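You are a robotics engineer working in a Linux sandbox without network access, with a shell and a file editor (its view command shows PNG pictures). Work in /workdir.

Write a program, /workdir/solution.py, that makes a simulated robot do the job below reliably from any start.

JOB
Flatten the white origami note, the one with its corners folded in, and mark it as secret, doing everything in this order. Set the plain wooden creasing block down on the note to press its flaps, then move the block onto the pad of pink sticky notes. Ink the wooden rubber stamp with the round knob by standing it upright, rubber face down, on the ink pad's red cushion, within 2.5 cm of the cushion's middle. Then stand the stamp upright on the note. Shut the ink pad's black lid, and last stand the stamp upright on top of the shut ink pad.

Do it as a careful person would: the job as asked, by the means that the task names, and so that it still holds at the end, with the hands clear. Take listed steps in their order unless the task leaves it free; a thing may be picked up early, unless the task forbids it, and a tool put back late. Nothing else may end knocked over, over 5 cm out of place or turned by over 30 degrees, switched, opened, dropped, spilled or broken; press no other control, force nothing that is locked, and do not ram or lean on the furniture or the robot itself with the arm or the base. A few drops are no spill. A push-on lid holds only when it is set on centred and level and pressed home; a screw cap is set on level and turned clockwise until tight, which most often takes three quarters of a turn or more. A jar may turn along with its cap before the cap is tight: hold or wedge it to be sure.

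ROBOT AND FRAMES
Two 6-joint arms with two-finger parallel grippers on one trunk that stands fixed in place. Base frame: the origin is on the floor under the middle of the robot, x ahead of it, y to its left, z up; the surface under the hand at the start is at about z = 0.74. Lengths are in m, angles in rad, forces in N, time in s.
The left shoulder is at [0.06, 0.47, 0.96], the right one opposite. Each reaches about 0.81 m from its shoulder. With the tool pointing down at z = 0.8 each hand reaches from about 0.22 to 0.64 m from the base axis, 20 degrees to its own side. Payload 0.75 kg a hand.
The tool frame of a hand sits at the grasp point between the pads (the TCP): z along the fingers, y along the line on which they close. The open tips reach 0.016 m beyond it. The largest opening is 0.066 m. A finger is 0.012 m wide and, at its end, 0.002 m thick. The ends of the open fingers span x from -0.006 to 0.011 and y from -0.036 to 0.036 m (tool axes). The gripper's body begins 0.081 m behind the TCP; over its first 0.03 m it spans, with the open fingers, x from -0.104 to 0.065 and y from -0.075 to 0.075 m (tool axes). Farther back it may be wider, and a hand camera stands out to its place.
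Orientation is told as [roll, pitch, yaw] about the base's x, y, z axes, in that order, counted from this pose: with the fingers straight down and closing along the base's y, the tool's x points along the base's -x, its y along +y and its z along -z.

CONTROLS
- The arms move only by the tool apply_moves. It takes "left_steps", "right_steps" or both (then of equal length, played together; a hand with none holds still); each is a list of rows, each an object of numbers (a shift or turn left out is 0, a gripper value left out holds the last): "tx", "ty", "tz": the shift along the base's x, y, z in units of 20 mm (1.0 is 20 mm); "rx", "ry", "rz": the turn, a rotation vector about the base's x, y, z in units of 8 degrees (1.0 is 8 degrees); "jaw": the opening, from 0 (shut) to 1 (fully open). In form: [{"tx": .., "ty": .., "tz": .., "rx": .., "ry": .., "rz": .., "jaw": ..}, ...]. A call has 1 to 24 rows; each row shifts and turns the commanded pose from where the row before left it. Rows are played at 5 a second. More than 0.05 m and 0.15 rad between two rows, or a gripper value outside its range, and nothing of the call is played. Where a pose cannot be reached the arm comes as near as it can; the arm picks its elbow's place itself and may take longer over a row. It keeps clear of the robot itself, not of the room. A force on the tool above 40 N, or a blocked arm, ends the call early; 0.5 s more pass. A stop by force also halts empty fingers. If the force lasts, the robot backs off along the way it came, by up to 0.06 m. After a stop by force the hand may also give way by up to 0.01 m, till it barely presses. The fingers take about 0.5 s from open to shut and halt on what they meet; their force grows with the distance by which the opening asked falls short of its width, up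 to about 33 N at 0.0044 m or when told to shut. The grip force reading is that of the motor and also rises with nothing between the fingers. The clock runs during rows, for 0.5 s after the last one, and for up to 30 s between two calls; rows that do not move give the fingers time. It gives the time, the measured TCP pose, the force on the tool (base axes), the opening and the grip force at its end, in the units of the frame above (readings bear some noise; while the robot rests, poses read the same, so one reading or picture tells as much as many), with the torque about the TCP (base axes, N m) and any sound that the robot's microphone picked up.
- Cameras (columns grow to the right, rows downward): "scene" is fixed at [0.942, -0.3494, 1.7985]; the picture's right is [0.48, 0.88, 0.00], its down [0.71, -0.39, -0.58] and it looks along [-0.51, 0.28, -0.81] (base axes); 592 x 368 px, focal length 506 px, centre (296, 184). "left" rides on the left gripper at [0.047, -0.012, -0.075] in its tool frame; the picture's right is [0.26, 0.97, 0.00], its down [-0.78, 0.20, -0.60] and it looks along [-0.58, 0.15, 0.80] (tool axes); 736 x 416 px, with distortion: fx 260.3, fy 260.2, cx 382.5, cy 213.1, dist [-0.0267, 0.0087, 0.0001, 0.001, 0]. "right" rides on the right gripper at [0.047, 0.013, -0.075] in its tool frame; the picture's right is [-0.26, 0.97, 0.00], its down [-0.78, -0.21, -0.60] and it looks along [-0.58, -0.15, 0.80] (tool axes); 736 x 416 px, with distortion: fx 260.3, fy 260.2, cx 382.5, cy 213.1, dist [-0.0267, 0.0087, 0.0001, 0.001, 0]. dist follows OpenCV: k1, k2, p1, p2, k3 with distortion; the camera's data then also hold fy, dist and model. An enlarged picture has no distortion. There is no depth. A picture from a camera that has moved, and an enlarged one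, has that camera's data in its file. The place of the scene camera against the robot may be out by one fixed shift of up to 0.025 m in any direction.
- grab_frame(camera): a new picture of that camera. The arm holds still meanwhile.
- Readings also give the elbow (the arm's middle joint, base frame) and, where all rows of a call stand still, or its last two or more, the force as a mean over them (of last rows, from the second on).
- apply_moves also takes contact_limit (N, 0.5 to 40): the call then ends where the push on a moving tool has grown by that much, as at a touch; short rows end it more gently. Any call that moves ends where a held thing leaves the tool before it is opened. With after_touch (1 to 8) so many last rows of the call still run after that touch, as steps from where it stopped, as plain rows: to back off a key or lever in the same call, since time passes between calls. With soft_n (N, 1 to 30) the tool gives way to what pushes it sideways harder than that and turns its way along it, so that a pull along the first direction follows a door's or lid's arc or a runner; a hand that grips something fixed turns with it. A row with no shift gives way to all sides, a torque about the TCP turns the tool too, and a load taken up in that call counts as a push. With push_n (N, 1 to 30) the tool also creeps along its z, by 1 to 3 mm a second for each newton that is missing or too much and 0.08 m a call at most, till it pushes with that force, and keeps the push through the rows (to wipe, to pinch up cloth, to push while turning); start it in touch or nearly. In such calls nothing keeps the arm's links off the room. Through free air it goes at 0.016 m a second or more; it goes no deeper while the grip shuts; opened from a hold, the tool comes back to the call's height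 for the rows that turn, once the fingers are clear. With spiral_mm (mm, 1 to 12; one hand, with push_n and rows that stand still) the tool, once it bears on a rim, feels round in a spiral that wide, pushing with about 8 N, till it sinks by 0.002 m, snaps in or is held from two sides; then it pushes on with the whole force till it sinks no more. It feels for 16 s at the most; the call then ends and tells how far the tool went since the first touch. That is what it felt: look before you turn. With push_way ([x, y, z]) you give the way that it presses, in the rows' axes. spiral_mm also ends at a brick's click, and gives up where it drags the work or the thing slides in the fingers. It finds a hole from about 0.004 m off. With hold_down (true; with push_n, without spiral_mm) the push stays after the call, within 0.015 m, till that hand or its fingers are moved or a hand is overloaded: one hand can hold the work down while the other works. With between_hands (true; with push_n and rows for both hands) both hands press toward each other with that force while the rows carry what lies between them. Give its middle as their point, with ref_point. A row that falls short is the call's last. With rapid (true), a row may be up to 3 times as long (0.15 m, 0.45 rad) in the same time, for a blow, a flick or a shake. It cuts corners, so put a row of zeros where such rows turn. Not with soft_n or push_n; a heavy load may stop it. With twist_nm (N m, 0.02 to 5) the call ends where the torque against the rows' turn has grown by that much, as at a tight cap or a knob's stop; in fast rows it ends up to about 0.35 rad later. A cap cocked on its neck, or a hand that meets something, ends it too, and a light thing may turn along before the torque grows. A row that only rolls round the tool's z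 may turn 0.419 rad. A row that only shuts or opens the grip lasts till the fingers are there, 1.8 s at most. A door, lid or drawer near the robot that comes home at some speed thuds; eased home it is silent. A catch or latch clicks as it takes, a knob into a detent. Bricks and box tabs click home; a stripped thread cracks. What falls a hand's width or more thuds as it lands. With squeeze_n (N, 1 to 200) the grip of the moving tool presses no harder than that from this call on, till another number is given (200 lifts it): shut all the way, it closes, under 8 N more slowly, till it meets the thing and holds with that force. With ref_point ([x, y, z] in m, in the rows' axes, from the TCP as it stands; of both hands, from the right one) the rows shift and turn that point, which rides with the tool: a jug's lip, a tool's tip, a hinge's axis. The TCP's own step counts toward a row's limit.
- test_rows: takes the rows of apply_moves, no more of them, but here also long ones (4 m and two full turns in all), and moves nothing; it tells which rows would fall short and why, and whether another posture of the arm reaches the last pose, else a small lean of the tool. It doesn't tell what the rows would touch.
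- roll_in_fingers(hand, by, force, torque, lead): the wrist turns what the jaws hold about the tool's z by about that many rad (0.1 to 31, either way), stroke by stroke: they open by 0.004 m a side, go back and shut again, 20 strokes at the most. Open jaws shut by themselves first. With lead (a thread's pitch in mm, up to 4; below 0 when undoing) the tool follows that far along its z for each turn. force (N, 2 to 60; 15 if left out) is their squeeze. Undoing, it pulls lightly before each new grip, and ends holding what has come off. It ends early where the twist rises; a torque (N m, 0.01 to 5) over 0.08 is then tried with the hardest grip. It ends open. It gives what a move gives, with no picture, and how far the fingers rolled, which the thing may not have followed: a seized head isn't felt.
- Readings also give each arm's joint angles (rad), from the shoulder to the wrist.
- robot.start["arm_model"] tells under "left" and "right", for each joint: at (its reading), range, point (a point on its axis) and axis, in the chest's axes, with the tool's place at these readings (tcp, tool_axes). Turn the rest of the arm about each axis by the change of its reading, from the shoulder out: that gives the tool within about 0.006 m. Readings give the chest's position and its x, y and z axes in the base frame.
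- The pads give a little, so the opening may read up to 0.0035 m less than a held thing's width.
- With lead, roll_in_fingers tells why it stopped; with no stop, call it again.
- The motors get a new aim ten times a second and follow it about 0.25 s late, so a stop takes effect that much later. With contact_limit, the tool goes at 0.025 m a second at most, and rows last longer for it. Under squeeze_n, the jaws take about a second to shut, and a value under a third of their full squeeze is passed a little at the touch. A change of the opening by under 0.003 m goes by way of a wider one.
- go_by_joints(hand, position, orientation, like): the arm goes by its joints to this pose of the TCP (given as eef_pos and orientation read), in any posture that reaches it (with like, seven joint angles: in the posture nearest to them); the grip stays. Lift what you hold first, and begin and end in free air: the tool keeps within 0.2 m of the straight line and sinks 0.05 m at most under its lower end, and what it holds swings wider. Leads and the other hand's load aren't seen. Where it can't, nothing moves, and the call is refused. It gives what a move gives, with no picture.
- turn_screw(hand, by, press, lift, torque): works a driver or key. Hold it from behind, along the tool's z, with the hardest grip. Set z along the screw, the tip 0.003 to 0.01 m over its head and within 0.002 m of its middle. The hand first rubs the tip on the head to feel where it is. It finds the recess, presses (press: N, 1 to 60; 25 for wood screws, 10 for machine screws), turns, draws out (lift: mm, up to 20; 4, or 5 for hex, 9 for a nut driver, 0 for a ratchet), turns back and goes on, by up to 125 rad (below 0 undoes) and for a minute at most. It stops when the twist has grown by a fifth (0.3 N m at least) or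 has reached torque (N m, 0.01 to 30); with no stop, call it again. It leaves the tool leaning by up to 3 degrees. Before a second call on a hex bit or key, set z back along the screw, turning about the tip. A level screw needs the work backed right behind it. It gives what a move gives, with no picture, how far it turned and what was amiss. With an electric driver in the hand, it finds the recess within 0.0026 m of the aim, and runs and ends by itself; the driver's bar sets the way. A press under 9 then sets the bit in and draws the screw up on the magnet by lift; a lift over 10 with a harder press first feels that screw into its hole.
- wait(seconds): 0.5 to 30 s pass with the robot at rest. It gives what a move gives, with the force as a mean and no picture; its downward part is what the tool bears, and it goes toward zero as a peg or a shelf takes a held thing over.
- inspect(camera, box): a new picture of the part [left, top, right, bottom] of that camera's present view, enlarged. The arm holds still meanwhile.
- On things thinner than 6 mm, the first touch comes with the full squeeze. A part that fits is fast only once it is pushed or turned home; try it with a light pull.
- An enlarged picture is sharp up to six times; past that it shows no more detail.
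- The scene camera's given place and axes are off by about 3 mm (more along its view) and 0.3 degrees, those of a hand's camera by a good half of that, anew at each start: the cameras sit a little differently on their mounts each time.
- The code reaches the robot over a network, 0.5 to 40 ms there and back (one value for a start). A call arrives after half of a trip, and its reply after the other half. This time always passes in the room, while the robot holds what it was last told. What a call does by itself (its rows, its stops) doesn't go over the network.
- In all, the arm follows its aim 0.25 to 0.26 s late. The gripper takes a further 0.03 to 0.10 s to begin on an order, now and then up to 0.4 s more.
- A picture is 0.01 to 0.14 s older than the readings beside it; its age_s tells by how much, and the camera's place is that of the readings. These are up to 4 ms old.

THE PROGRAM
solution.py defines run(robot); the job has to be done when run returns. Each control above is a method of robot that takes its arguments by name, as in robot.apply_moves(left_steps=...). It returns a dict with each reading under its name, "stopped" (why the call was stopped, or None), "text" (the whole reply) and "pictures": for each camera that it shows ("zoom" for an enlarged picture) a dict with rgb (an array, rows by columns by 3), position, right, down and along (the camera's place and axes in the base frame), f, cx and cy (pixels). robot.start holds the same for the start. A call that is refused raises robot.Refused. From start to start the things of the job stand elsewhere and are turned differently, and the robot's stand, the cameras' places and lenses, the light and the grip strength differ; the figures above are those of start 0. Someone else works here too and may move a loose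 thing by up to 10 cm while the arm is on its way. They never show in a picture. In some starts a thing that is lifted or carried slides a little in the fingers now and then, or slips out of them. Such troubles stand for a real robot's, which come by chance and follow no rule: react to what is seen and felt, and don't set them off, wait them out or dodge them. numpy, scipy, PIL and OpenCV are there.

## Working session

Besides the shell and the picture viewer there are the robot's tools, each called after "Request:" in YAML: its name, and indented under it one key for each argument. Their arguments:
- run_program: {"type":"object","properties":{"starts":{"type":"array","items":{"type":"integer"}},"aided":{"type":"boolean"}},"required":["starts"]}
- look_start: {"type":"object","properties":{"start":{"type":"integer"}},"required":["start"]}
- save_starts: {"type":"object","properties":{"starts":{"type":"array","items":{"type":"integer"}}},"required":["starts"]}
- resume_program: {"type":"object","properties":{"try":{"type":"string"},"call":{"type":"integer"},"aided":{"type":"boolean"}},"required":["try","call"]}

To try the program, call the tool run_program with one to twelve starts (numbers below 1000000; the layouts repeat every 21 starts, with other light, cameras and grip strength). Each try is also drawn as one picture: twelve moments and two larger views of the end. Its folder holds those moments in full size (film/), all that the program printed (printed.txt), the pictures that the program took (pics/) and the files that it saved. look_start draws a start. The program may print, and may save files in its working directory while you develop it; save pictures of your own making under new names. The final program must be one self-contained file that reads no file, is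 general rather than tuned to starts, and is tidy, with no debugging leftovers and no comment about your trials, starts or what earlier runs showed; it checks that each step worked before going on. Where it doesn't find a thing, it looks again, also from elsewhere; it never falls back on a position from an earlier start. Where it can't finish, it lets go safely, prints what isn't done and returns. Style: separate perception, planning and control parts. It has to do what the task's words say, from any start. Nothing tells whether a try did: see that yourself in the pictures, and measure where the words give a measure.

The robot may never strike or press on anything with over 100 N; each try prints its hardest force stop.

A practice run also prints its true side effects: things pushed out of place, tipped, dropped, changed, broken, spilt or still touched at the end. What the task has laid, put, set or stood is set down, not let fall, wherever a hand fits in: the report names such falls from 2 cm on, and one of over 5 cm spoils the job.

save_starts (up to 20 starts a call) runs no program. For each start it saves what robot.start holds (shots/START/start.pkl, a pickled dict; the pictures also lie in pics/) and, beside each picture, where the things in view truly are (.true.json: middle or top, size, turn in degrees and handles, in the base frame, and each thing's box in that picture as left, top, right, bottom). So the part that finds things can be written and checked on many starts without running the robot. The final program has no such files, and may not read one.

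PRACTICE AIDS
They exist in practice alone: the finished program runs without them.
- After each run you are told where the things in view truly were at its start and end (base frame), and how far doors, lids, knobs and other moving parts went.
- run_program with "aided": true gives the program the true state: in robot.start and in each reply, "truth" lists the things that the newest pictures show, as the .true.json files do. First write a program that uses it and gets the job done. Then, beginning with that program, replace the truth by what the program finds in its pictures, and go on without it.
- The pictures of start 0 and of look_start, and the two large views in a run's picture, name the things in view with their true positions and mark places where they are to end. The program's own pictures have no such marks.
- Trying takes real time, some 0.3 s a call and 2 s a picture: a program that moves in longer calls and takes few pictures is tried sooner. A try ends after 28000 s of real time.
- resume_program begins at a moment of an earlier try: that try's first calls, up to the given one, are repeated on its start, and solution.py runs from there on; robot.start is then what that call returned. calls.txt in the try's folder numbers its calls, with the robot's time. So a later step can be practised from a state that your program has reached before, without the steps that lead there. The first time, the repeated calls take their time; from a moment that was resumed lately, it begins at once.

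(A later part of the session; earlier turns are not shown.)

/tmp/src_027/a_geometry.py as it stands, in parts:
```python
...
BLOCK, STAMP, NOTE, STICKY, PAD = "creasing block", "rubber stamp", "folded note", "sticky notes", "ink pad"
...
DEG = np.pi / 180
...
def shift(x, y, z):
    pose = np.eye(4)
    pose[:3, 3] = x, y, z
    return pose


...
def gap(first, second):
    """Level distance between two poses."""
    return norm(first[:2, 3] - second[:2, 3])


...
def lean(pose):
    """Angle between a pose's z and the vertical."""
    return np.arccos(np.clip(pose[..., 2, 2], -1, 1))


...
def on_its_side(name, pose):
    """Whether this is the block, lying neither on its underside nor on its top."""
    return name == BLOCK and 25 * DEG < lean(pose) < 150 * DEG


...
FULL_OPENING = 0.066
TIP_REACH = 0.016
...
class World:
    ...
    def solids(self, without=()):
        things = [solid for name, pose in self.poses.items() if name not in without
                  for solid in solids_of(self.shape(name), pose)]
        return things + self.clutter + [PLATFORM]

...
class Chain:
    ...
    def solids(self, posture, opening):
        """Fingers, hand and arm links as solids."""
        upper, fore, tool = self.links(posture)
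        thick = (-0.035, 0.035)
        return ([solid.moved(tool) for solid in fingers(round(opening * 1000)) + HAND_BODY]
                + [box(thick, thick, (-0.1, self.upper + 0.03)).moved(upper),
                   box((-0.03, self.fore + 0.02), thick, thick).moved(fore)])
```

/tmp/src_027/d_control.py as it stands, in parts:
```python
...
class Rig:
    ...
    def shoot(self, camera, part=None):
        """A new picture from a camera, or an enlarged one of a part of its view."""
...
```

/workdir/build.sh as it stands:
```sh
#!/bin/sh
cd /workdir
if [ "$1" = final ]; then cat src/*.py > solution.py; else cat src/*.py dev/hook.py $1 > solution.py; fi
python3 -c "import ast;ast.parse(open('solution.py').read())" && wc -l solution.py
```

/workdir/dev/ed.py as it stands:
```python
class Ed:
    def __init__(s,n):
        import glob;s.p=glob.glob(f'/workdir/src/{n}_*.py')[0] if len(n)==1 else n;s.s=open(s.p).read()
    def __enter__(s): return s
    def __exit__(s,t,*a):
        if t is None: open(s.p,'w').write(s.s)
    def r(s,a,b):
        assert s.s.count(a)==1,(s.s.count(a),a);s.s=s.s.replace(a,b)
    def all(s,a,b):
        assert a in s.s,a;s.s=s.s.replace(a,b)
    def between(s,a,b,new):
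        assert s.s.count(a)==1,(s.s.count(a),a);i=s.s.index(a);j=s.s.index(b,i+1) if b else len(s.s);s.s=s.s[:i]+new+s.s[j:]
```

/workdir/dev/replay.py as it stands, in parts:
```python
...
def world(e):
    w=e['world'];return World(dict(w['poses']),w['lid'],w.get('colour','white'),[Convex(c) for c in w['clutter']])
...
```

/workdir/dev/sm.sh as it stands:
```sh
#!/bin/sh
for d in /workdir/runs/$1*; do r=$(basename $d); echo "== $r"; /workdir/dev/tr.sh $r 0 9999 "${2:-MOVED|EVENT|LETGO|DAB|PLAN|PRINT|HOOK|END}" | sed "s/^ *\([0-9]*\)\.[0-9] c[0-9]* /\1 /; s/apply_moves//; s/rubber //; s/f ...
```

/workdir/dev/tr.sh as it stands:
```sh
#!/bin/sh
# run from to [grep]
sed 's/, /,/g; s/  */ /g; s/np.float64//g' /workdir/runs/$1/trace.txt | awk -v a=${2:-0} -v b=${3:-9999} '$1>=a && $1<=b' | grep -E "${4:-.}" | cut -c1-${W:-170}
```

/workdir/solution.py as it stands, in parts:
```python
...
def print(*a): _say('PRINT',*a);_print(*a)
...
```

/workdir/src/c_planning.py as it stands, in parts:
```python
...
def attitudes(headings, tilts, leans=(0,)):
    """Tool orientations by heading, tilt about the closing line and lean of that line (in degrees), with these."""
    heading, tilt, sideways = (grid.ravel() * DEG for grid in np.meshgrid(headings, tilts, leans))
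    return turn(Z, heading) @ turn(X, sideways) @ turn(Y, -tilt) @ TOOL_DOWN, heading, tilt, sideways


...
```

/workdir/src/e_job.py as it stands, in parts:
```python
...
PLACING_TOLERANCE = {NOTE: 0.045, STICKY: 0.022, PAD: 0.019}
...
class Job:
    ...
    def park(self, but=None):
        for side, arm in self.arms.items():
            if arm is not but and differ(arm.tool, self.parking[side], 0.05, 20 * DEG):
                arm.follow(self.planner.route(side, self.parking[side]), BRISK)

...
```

Request:
run_program:
  starts: [71,77,78,79]
  aided: true

```text
start 71: the program ran to its end; ended at 125 s after 96 calls; force stops 0; side effects: none; picture: runs/028_start71/film.png
truly, at the start (base frame, m): creasing block middle [0.604, -0.154, 0.752], turned -97.0 degrees; folded note middle [0.421, -0.12, 0.744], its own corners [[0.407, -0.088, 0.761], [0.442, -0.147, 0.76], [0.499, -0.236, 0.752], [0.357, 0.005, 0.751]], 58% lying open; sticky notes middle [0.277, -0.009, 0.745], turned -178.0 degrees; rubber stamp middle [0.572, 0.116, 0.777], turned -90.0 degrees; ink pad middle [0.496, 0.206, 0.746], turned 89.0 degrees; ink pad lid middle [0.446, 0.207, 0.784], turned to 100.1 degrees (shut 0.0, open 178.0); index card middle [0.39, -0.615, 0.74], its own corners [[0.348, -0.554, 0.74], [0.356, -0.681, 0.74], [0.432, -0.676, 0.74], [0.423, -0.549, 0.74]], 100% lying open; index card middle [0.385, -0.76, 0.74], its own corners [[0.35, -0.695, 0.74], [0.344, -0.821, 0.74], [0.419, -0.825, 0.74], [0.426, -0.699, 0.74]], 100% lying open; eraser middle [0.48, -0.79, 0.746], turned -20.0 degrees; letter sheet middle [0.37, 0.425, 0.74], its own corners [[0.225, 0.525, 0.74], [0.236, 0.31, 0.74], [0.515, 0.324, 0.74], [0.504, 0.54,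 0.74]], 100% lying open; paste brush middle [0.57, -0.72, 0.745], turned -28.0 degrees; sketch pad middle [0.445, -0.925, 0.746], turned -88.0 degrees; ruler middle [0.572, 0.445, 0.741], turned -89.0 degrees; hole punch lever middle [0.698, 0.4, 0.795], turned to -0.0 degrees (shut 0.0, open 27.0); hole punch middle [0.687, 0.399, 0.762], turned -84.0 degrees
truly, at the end (base frame, m): creasing block middle [0.275, -0.011, 0.762], turned -88.0 degrees; folded note middle [0.421, -0.12, 0.744], its own corners [[0.413, -0.087, 0.761], [0.436, -0.151, 0.76], [0.475, -0.249, 0.752], [0.382, 0.014, 0.751]], 58% lying open; sticky notes middle [0.277, -0.009, 0.745], turned -178.0 degrees; rubber stamp middle [0.572, 0.116, 0.777], turned -90.0 degrees; ink pad middle [0.496, 0.206, 0.746], turned 89.0 degrees; ink pad lid middle [0.446, 0.207, 0.784], turned to 100.1 degrees (shut 0.0, open 178.0); letter sheet middle [0.37, 0.425, 0.74], its own corners [[0.225, 0.525, 0.74], [0.236, 0.31, 0.74], [0.515, 0.324, 0.74], [0.504, 0.54, 0.74]], 100% lying open; index card middle [0.39, -0.615, 0.74], its own corners [[0.348, -0.554, 0.74], [0.356, -0.681, 0.74], [0.432, -0.676, 0.74], [0.423, -0.549, 0.74]], 100% lying open; ruler middle [0.572, 0.445, 0.741], turned -89.0 degrees; origami square middle [0.305, 0.67, 0.74], its own corners [[0.237, 0.751, 0.74], [0.224, 0.602, 0.74], [0.373, 0.589, 0.74], [0.386, 0.738, 0.74]], 100% lying open; pen cap middle [0.646, -0.391, 0.745], turned -158.0 degrees; origami square middle [0.48, 0.685, 0.74], its own corners [[0.397, 0.75, 0.74], [0.415, 0.601, 0.74], [0.564, 0.62, 0.74], [0.545, 0.768, 0.74]], 100% lying open; colored pencil middle [0.679, -0.277, 0.827], turned -91.0 degrees; tape roll middle [0.678, -0.36, 0.783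], turned -20.0 degrees; colored pencil middle [0.679, -0.269, 0.826], turned -90.0 degrees; pencil middle [0.679, -0.261, 0.827], turned -89.0 degrees
truly, parts that move: ink pad lid turns from 0 (shut) to 178 (open) degrees: 100.1 at the start, 100.1 to 100.1 on the way, 100.1 at the end; hole punch lever turns from 0 (shut) to 27 (open) degrees: -0 at the start, -0 to -0 on the way, -0 at the end; embosser lever turns from 0 (shut) to 18 (open) degrees: -0 at the start, -0 to -0 on the way, -0 at the end

start 77: the program ran to its end; ended at 145 s after 107 calls; force stops 0; side effects: none; picture: runs/028_start77/film.png
truly, at the start (base frame, m): creasing block middle [0.468, -0.313, 0.752], turned -140.0 degrees; folded note middle [0.283, -0.1, 0.744], its own corners [[0.296, -0.068, 0.761], [0.279, -0.134, 0.76], [0.257, -0.237, 0.752], [0.327, 0.033, 0.751]], 58% lying open; sticky notes middle [0.355, 0.147, 0.745], turned -11.0 degrees; rubber stamp middle [0.506, -0.108, 0.777], turned -135.0 degrees; ink pad middle [0.5, 0.104, 0.746], turned -93.0 degrees; ink pad lid middle [0.55, 0.101, 0.784], turned to 100.1 degrees (shut 0.0, open 178.0); pencil middle [0.366, -0.381, 0.827], turned -134.0 degrees; colored pencil middle [0.361, -0.387, 0.826], turned -135.0 degrees; colored pencil middle [0.355, -0.393, 0.827], turned -136.0 degrees; pencil pot middle [0.348, -0.374, 0.788], turned -135.0 degrees; eraser middle [0.319, -0.407, 0.749], turned -79.0 degrees; tape spool middle [0.298, -0.455, 0.784], turned -65.0 degrees; tape roll middle [0.296, -0.451, 0.783], turned -65.0 degrees; tape dispenser middle [0.297, -0.455, 0.768], turned -65.0 degrees; letter sheet middle [0.633, 0.322, 0.74], its own corners [[0.601, 0.495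, 0.74], [0.457, 0.335, 0.74], [0.664, 0.148, 0.74], [0.809, 0.308, 0.74]], 100% lying open; pen cap middle [0.251, -0.45, 0.745], turned 157.0 degrees
truly, at the end (base frame, m): creasing block middle [0.354, 0.147, 0.762], turned -84.0 degrees; folded note middle [0.283, -0.098, 0.744], its own corners [[0.289, -0.064, 0.761], [0.286, -0.133, 0.76], [0.284, -0.238, 0.751], [0.299, 0.041, 0.751]], 58% lying open; sticky notes middle [0.355, 0.147, 0.745], turned -11.0 degrees; rubber stamp middle [0.506, -0.108, 0.777], turned -135.0 degrees; ink pad middle [0.5, 0.104, 0.746], turned -93.0 degrees; ink pad lid middle [0.55, 0.101, 0.784], turned to 100.1 degrees (shut 0.0, open 178.0); colored pencil middle [0.355, -0.393, 0.827], turned -136.0 degrees; colored pencil middle [0.361, -0.387, 0.826], turned -135.0 degrees; pencil middle [0.366, -0.381, 0.827], turned -134.0 degrees; pencil pot middle [0.348, -0.374, 0.788], turned -135.0 degrees; tape spool middle [0.298, -0.455, 0.784], turned -65.0 degrees; tape roll middle [0.296, -0.451, 0.783], turned -65.0 degrees; tape dispenser middle [0.297, -0.455, 0.768], turned -65.0 degrees; eraser middle [0.319, -0.407, 0.749], turned -79.0 degrees; pen cap middle [0.251, -0.45, 0.745], turned 157.0 degrees; black pen middle [0.228, -0.505, 0.745], turned 157.0 degrees
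truly, parts that move: ink pad lid turns from 0 (shut) to 178 (open) degrees: 100.1 at the start, 100.1 to 100.1 on the way, 100.1 at the end; crayon case lid turns from 0 (shut) to 115 (open) degrees: -0 at the start, -0 to -0 on the way, -0 at the end
Trying again, as a move was stopped in row 6 (right hand): the held thing left the tool.

start 78: the program ran to its end; ended at 155 s after 111 calls; force stops 0; side effects: none; picture: runs/028_start78/film.png
truly, at the start (base frame, m): creasing block middle [0.409, -0.209, 0.752], turned 17.0 degrees; folded note middle [0.319, -0.064, 0.744], its own corners [[0.331, -0.032, 0.761], [0.314, -0.098, 0.76], [0.292, -0.202, 0.752], [0.362, 0.069, 0.751]], 58% lying open; sticky notes middle [0.332, 0.202, 0.745], turned -141.0 degrees; rubber stamp middle [0.511, -0.184, 0.777], turned -135.0 degrees; ink pad middle [0.54, 0.067, 0.746], turned 27.0 degrees; ink pad lid middle [0.517, 0.111, 0.784], turned to 100.1 degrees (shut 0.0, open 178.0); pencil middle [0.402, -0.346, 0.827], turned -134.0 degrees; colored pencil middle [0.396, -0.352, 0.826], turned -135.0 degrees; colored pencil middle [0.39, -0.357, 0.827], turned -136.0 degrees; pencil pot middle [0.383, -0.339, 0.788], turned -135.0 degrees; eraser middle [0.354, -0.372, 0.749], turned -79.0 degrees; tape spool middle [0.333, -0.42, 0.784], turned -65.0 degrees; tape roll middle [0.332, -0.416, 0.783], turned -65.0 degrees; tape dispenser middle [0.333, -0.419, 0.768], turned -65.0 degrees; pen cap middle [0.286, -0.415, 0.745], turned 157.0 degrees; black pen middle [0.263, -0.469, 0.745], turned 157.0 degrees
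truly, at the end (base frame, m): creasing block middle [0.333, 0.2, 0.762], turned 68.0 degrees; folded note middle [0.327, -0.063, 0.744], its own corners [[0.33, -0.028, 0.761], [0.332, -0.097, 0.76], [0.338, -0.202, 0.751], [0.333, 0.077, 0.751]], 59% lying open; sticky notes middle [0.333, 0.202, 0.745], turned -141.0 degrees; rubber stamp middle [0.511, -0.184, 0.777], turned -135.0 degrees; ink pad middle [0.54, 0.067, 0.746], turned 27.0 degrees; ink pad lid middle [0.517, 0.111, 0.784], turned to 100.1 degrees (shut 0.0, open 178.0); used-up tape core middle [0.272, -0.583, 0.749], turned -135.0 degrees; tape roll middle [0.332, -0.416, 0.783], turned -65.0 degrees; black pen middle [0.263, -0.469, 0.745], turned 157.0 degrees; colored pencil middle [0.39, -0.357, 0.827], turned -136.0 degrees; tape dispenser middle [0.333, -0.419, 0.768], turned -65.0 degrees; colored pencil middle [0.396, -0.352, 0.826], turned -135.0 degrees; pencil middle [0.402, -0.346, 0.827], turned -134.0 degrees; pen cap middle [0.286, -0.415, 0.745], turned 157.0 degrees; eraser middle [0.354, -0.372, 0.749], turned -79.0 degrees; pencil pot middle [0.383, -0.339, 0.788], turned -135.0 degrees
truly, parts that move: ink pad lid turns from 0 (shut) to 178 (open) degrees: 100.1 at the start, 100.1 to 100.1 on the way, 100.1 at the end
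Trying again, as a move was stopped in row 1 (right hand): the held thing left the tool.

start 79: the program ran to its end; ended at 120 s after 86 calls; force stops 0; side effects: none; picture: runs/028_start79/film.png
truly, at the start (base frame, m): creasing block middle [0.484, -0.252, 0.752], turned 49.0 degrees; folded note middle [0.283, -0.17, 0.744], its own corners [[0.296, -0.138, 0.761], [0.279, -0.205, 0.76], [0.257, -0.308, 0.752], [0.327, -0.037, 0.751]], 58% lying open; sticky notes middle [0.474, 0.062, 0.745], turned -112.0 degrees; rubber stamp middle [0.547, -0.142, 0.777], turned -135.0 degrees; ink pad middle [0.576, -0.002, 0.746], turned -155.0 degrees; ink pad lid middle [0.598, -0.047, 0.784], turned to 100.1 degrees (shut 0.0, open 178.0); pencil middle [0.366, -0.452, 0.827], turned -134.0 degrees; colored pencil middle [0.361, -0.458, 0.826], turned -135.0 degrees; colored pencil middle [0.355, -0.464, 0.827], turned -136.0 degrees; pencil pot middle [0.348, -0.445, 0.788], turned -135.0 degrees; eraser middle [0.319, -0.478, 0.749], turned -79.0 degrees; tape spool middle [0.298, -0.526, 0.784], turned -65.0 degrees; tape roll middle [0.296, -0.522, 0.783], turned -65.0 degrees; tape dispenser middle [0.297, -0.525, 0.768], turned -65.0 degrees; pen cap middle [0.251, -0.521, 0.745], turned 157.0 degrees; black pen middle [0.228, -0.575, 0.745], turned 157.0 degrees
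truly, at the end (base frame, m): creasing block middle [0.475, 0.062, 0.762], turned 53.0 degrees; folded note middle [0.285, -0.169, 0.744], its own corners [[0.294, -0.135, 0.761], [0.286, -0.203, 0.76], [0.276, -0.308, 0.751], [0.312, -0.031, 0.751]], 59% lying open; sticky notes middle [0.475, 0.062, 0.745], turned -112.0 degrees; rubber stamp middle [0.547, -0.142, 0.777], turned -135.0 degrees; ink pad middle [0.576, -0.002, 0.746], turned -155.0 degrees; ink pad lid middle [0.598, -0.047, 0.784], turned to 100.1 degrees (shut 0.0, open 178.0); pencil middle [0.366, -0.452, 0.827], turned -134.0 degrees; colored pencil middle [0.355, -0.464, 0.827], turned -136.0 degrees; colored pencil middle [0.361, -0.458, 0.826], turned -135.0 degrees; pencil pot middle [0.348, -0.445, 0.788], turned -135.0 degrees; tape spool middle [0.298, -0.526, 0.784], turned -65.0 degrees; tape roll middle [0.296, -0.522, 0.783], turned -65.0 degrees; eraser middle [0.319, -0.478, 0.749], turned -79.0 degrees; tape dispenser middle [0.297, -0.525, 0.768], turned -65.0 degrees; pen cap middle [0.251, -0.521, 0.745], turned 157.0 degrees; black pen middle [0.228, -0.575, 0.745], turned 157.0 degrees
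truly, parts that move: ink pad lid turns from 0 (shut) to 178 (open) degrees: 100.1 at the start, 100.1 to 100.1 on the way, 100.1 at the end; crayon case lid turns from 0 (shut) to 115 (open) degrees: -0 at the start, -0 to -0 on the way, -0 at the end; hole punch lever turns from 0 (shut) to 27 (open) degrees: -0 at the start, -0 to -0 on the way, -0 at the end
```

```bash
cd /workdir; dev/sm.sh 028 'MOVED|EVENT|LETGO|PLAN|PRINT|GRIP|find_in'; dev/tr.sh 028_start77 45 75 'mv|jaw|GRIP|EVENT'; dev/tr.sh 028_start78 45 75 'mv|jaw|GRIP|EVENT'
```

```text
== 028_start71
23 p15 MOVED eraser [183,477,3] |42 p23 block -> note right 3.1 tilt 30 x-16 |57 p26 GRIP 29.5|59 p27 find_in_hand (27,'right') block 0.98 (s0.93 f0.86 v0.61) err [-1.9,0.5,-2.7] yaw -3|63 p28 find_in_hand (28,'right') block 1.02 (s0.97 f0.84 v0.61) err [-3.2,4.6,2.1] yaw -1 |66 p32 LETGO  [(4.7,7)]|75 p36 block -> sticky right 0.1 tilt 0|95 p39 GRIP 29.3|96 p40 find_in_hand (40,'right') block 0.95 (s0.89 f0.93 v0.67) err [-1.9,7.3,-8.4] yaw 5 |100 p41 find_in_hand (41,'right') block 0.94 (s0.88 f0.84 v0.70) err [-2.1,-3,-2.7] yaw 0 |102 p43 find_in_hand (43,'right') block 0.95 (s0.89 f0.86 v0.70) err [-1.5,3.3,-14.3] yaw |
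== 028_start77
42 p20 block -> note right 0 tilt 0|58 p23 GRIP 33.3|60 p23 EVENT [] stopped in row 6 (right hand): the held thing left the tool; the commanded|60 p23 ! a move was stopped in row 6 (right hand): the held thing left the tool.|66 p28 block -> note right 0.1 tilt 10|79 p31 GRIP 31.4|81 p32 find_in_hand (32,'right') block 1.04 (s0.98 f0.79 v0.65) err [-0.5,-1.3,-1.1] yaw 1|85 p33 find_in_hand (33,'right') block 0.94 (s0.88 f0.94 v0.70) err [0.4,1.6,1.6] yaw 3 le|87 p36 find_in_hand (36,'right') block 0.99 (s0.92 f0.96 v0.72) err [-0.4,-2,7.3] yaw 2 le|88 p38 LETGO  [(-4,14)]|97 p42 block -> sticky left 0.5 tilt 20|120 p45 GRIP 31.1|122 p46 find_in_hand (46,'left') block 0.97 (s0.93 f0.56 v0.69) err [1.9,-0.9,-1.3] yaw -2|126 p47 find_in_hand (47,'left') block 1.05 (s0.99 f0.83 v0.69) err [4.8,-0.5,1.3] yaw -1 |
== 028_start78
45 p18 block -> note right 0 tilt 0|62 p21 GRIP 29.4|64 p22 find_in_hand (22,'right') block 1.05 (s1.00 f0.88 v0.63) err [1.7,2.8,2] yaw -0 lea|67 p22 MOVED block [-89,143,-38] |67 p23 find_in_hand (23,'right') block 0.67 (s0.64 f0.65 v0.54) err [0.7,9.3,30.9] yaw 1 l|67 p27 LETGO  []|68 p27 EVENT [] stopped in row 1 (right hand): the held thing left the tool; the commanded|68 p27 ! a move was stopped in row 1 (right hand): the held thing left the tool.|75 p32 block -> note right 0 tilt 0|91 p35 GRIP 31.4|93 p36 find_in_hand (36,'right') block 1.05 (s0.99 f0.94 v0.64) err [1.9,3.7,-2] yaw 1 lea|95 p37 find_in_hand (37,'right') block 1.07 (s0.99 f0.96 v0.87) err [0.8,3.7,1.3] yaw 0 le|97 p39 LETGO  [(1.8,8)]|105 p43 block -> sticky left 0.5 tilt 20|128 p46 MOVED note [5,1.8] |129 p46 MOVED note [1.5,3.8] |129 p46 GRIP 31.4|131 p47 find_in_hand (47,'left') block 0.92 (s0.86 f0.72 v0.81) err [4.2,3.5,1.2] yaw 1 le|135 p48 find_in_hand (48,'left')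 block 0.92 (s0.84 f0.83 v0.91) err [4.3,-0.8,0.5] yaw 1 l|
== 028_start79
44 p21 block -> note right 0 tilt 0|60 p24 GRIP 32.9|62 p25 find_in_hand (25,'right') block 1.05 (s0.99 f0.90 v0.69) err [-4.1,-2.4,0.3] yaw 0 |66 p26 find_in_hand (26,'right') block 1.05 (s0.98 f0.96 v0.75) err [-2.8,-1.4,1.1] yaw -1|67 p28 LETGO  [(4.7,1)]|76 p32 block -> sticky right 2.1 tilt 30|92 p35 GRIP 31.1|94 p36 find_in_hand (36,'right') block 1.05 (s0.97 f0.82 v0.90) err [-3.2,-3.8,1.4] yaw -0|101 p37 find_in_hand (37,'right') block 1.07 (s0.98 f0.96 v0.90) err [-1.2,-3.3,0] yaw -1 |
 51.1 c31 p20 mv r by [122.0,106.4,-138.0] miss [0.4,-0.5,2.8] 0.4 z 122.8 F [4.9,2.0,6.0] op 65.9
 52.8 c33 p21 mv r by [1.0,-0.1,-66.7] miss [0.5,2.2,-0.2] 0.3 z 56.0 F [5.3,2.0,6.0] op 65.9
 53.8 c35 p22 jaw r 0.066 -> 65.9 0.2 drift [-0.3,-0.1,-1.1]
 55.5 c36 p22 mv r by [-0.0,-2.4,-33.7] miss [-0.4,-1.8,-0.8] 0.3 z 20.3 F [3.8,2.2,4.9] op 65.9
 57.2 c38 p23 jaw r 0.039 -> 38.9 0.1 drift [-0.9,-0.5,-1.3]
 58.5 c39 p23 GRIP 33.3
 60.6 c40 p23 EVENT [] stopped in row 6 (right hand): the held thing left the tool; the commanded pose is now the measured one
 62.0 c41 p23 mv r by [0.0,0.0,57.2] miss [3.2,0.1,6.4] 1.0 z 126.4 F [-3.2,-1.8,-9.6] op 0.0
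 63.5 c42 p23 jaw r 0.066 -> 65.9 0.1 drift [0.0,0.2,0.5]
 66.2 c47 p27 mv r by [-124.4,-105.5,133.1] miss [2.3,0.7,0.6] 0.6 z 260.6 F [12.9,3.7,2.2] op 65.9
 71.5 c49 p28 mv r by [123.7,110.2,-140.6] miss [-1.6,1.0,-0.8] 0.6 z 119.2 F [5.8,1.3,6.3] op 65.9
 73.2 c51 p29 mv r by [-4.0,-4.4,-61.9] miss [0.9,-0.5,0.7] 0.5 z 58.0 F [4.5,3.0,5.6] op 65.9
 74.2 c53 p30 jaw r 0.066 -> 65.9 0.0 drift [-0.5,-0.2,-0.5]
 45.2 c23 p13 mv r by [41.1,-381.0,33.3] miss [-0.5,-0.9,-1.5] 0.6 z 258.5 F [-10.6,5.0,-6.4] op 66.1
 55.2 c29 p18 mv r by [77.9,364.2,-138.5] miss [0.7,-1.1,1.6] 0.7 z 121.6 F [-13.0,-10.1,-1.1] op 66.1
 56.9 c31 p19 mv r by [0.5,1.1,-66.0] miss [-0.0,1.2,-0.3] 0.3 z 55.4 F [4.4,1.7,5.5] op 66.1
 57.9 c33 p20 jaw r 0.066 -> 66.1 0.0 drift [0.0,0.0,0.0]
 59.6 c34 p20 mv r by [-0.7,-2.1,-34.0] miss [0.3,0.5,0.1] 0.3 z 21.4 F [4.2,2.3,5.1] op 66.1
 61.2 c36 p21 jaw r 0.039 -> 39.2 0.5 drift [-0.0,-0.0,-0.9]
 62.6 c37 p21 GRIP 29.4
 64.3 c38 p21 mv r by [0.0,0.2,36.8] miss [-0.4,0.4,-0.8] 0.2 z 62.3 F [0.5,1.5,-9.3] op 29.4
 67.2 c40 p22 mv r by [-89.4,143.6,2.0] miss [0.4,-0.7,1.5] 0.1 z 65.8 F [-10.2,-15.5,1.1] op 19.6
 68.5 c46 p27 EVENT [] stopped in row 1 (right hand): the held thing left the tool; the commanded pose is now the measured one
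 69.8 c47 p27 mv r by [0.0,0.0,54.1] miss [2.5,1.8,6.6] 1.1 z 126.6 F [-0.4,-1.1,-9.0] op 0.0
 71.3 c48 p27 jaw r 0.066 -> 66.1 0.1 drift [-0.0,0.6,2.4]
```

```bash
cd /workdir; ./build.sh final; awk 'length>120{print FILENAME":"FNR": "length": "$0}' src/*.py; python3 -m pyflakes solution.py 2>&1 | head; python3 - <<'E'
import ast,re,collections
s=open('/workdir/solution.py').read();t=ast.parse(s)
c=collections.Counter(re.findall(r'[A-Za-z_]\w*',s))
names=set()
for n in ast.walk(t):
    if isinstance(n,(ast.FunctionDef,ast.ClassDef)): names.add(n.name)
    if isinstance(n,ast.Name) and isinstance(n.ctx,ast.Store): names.add(n.id)
    if isinstance(n,ast.Attribute) and isinstance(n.ctx,ast.Store): names.add(n.attr)
    if isinstance(n,ast.alias): names.add(n.asname or n.name)
print([n for n in names if c[n]<2])
for f in ast.walk(t):
    if isinstance(f,ast.FunctionDef):
        loads={n.id for n in ast.walk(f) if isinstance(n,ast.Name) and isinstance(n.ctx,ast.Load)}
        st={n.id for n in ast.walk(f) if isinstance(n,ast.Name) and isinstance(n.ctx,ast.Store)}|{a.arg for a in f.args.args}
        u=st-loads-{'_','self'}
        if u: print(f.name,u)
E
grep -n "truth\|open(\|#" solution.py | cut -c1-170
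```

```text
1894 solution.py
src/c_planning.py:87: 124:         offsets, angles = (-0.029, -0.016, 0, 0.016, 0.029), ((-30, 0, 30, 150, 180, 210), range(-40, 41, 10), (-10, 0, 10))
src/c_planning.py:177: 122:         solids = [solid for solid in self.world.solids(without=(name, NOTE)) if solid.corners[:, Z].max() > floor + 0.003]
src/d_control.py:127: 124:         return [{"jaw": float(min(width / FULL_OPENING, 1))} for width in np.linspace(self.opening, opening, count + 1)[1:]]
src/e_job.py:153: 123:         return gap(pose, self.world.poses[target]) < PLACING_TOLERANCE[target] and (name == BLOCK or lean(pose) < 10 * DEG)
python3.13: No module named pyflakes
['run']
34:# ======================================================================================
35:# Geometry and shapes
36:# ======================================================================================
158:# A shape is a list of (colour, solids) layers, with its origin in the middle of its underside.
176:FLAP_TIP = 0.034  # the note's corner flaps cover what lies beyond this x, on the side of positive y
278:# ======================================================================================
279:# Kinematics
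280:# ======================================================================================
340:# ======================================================================================
341:# Perception
342:# ======================================================================================
344:SURE, CONVINCING = 0.75, 0.92  # scores of a sighting
346:FINEST_SCALE = 1700  # pixels per metre at which outlines are fitted, at most
347:RESTING = (0.02, 0.02, 1e-4, 1e-4, 1e-4, 0.3)  # spread allowed to a pose: three shifts, three turns
474:    support: float  # share of the outline in view that lies on edges
475:    fill: float  # how well the colour inside the outline fits
476:    shown: float  # share of the outline that is in view
638:# For each thing: telling colour, width of its patch, how far the patch may lie from the origin, step of turn.
642:FARTHEST_MOVE = 0.17  # from where a thing was last seen
1068:# ======================================================================================
1069:# Planning
1070:# ======================================================================================
1072:BARRED = 100.0  # cost of what cannot be done
1073:STOPOVER, STAIN = 4.0, 36.0  # costs of leaving a thing on the desk on its way, and of the stamp's ink touching the desk
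1074:AMPLE = 0.04  # clearance beyond which nothing is gained
1075:CARRY_HEIGHT = 0.04  # of a carried thing's underside over the desk
1076:TRAVEL_HEIGHT = 0.12  # of an empty hand's grasp point over the desk
1077:TIP_GAP = 0.007  # between the fingertips and the surface under a grasped block
1180:        spots, misfit = [(0, 0.004, 0)], 16.0  # where the tips of the flaps meet
1408:# ======================================================================================
1409:# Control
1410:# ======================================================================================
1414:BRISK, STEADY, GENTLE = 0.035, 0.02, 0.008  # metres a row
1420:    # Each joint trails its command: by a sag, and by its friction in the way it last turned. Both grow with load.
1426:        self.slack = np.zeros(6)  # where each joint's command stands within its friction band, from -1 to 1
1538:                self.slack = -np.sign(self.SAG_PER_LEVER)  # a stop drops the command's lead, so the arm sags
1571:# ======================================================================================
1572:# The job
1573:# ======================================================================================
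1577:TOPPLED_OPENING = 0.0255  # narrower than this, the fingers hold the block by its top and its underside
1578:PAPER_GAP = {BLOCK: 0.002, STAMP: -0.002}  # at which things are let go: the note slides from under a hand that presses
1579:DAB_DEPTHS = np.arange(0.016, 0.06, 0.006)  # by which the soft, lagging arm aims below the paper in a quick dab
1580:MOST_DRIFT = 0.03  # by which dabbing may shift the note
1623:    # Steps
1723:    # Looking
1740:    # Moving and handling
```

```bash
cd /workdir; cat > /tmp/e.py <<'E'
import sys; sys.path.insert(0,'dev')
from ed import Ed
with Ed('c') as e:
    e.between('''    if on_its_side(name, pose):
        offsets, angles''','    turns = turns @ shift(0, 0, -TIP_REACH / 2)','''    if on_its_side(name, pose):
        offsets = (-0.024, 0, 0.024)
        turns, heading, tilt, sideways = attitudes((0, 180), range(-40, 41, 20))
    else:
        offsets = (-0.029, -0.016, 0, 0.016, 0.029)
        turns, heading, tilt, sideways = attitudes((-30, 0, 30, 150, 180, 210), range(-40, 41, 10), (-10, 0, 10))
''')
    e.r('''        solids = [solid for solid in self.world.solids(without=(name, NOTE)) if solid.corners[:, Z].max() > floor + 0.003]
''','''        solids = [solid for solid in self.world.solids(without=(name, NOTE))
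                  if solid.corners[:, Z].max() > floor + 0.003]
''')
with Ed('d') as e:
    e.r('''        return [{"jaw": float(min(width / FULL_OPENING, 1))} for width in np.linspace(self.opening, opening, count + 1)[1:]]
''','''        widths = np.linspace(self.opening, opening, count + 1)[1:]
        return [{"jaw": float(min(width / FULL_OPENING, 1))} for width in widths]
''')
with Ed('e') as e:
    e.r('''        return gap(pose, self.world.poses[target]) < PLACING_TOLERANCE[target] and (name == BLOCK or lean(pose) < 10 * DEG)
''','''        centred = gap(pose, self.world.poses[target]) < PLACING_TOLERANCE[target]
        return centred and (name == BLOCK or lean(pose) < 10 * DEG)
''')
    e.r('''        self.park()
        scene = self.rig.shoot("scene")
''','''        self.park()
        self.world.poses.clear()
        scene = self.rig.shoot("scene")
''')
E
python3 /tmp/e.py; ./build.sh final; python3 -c "import solution"
```

```text
1899 solution.py
```

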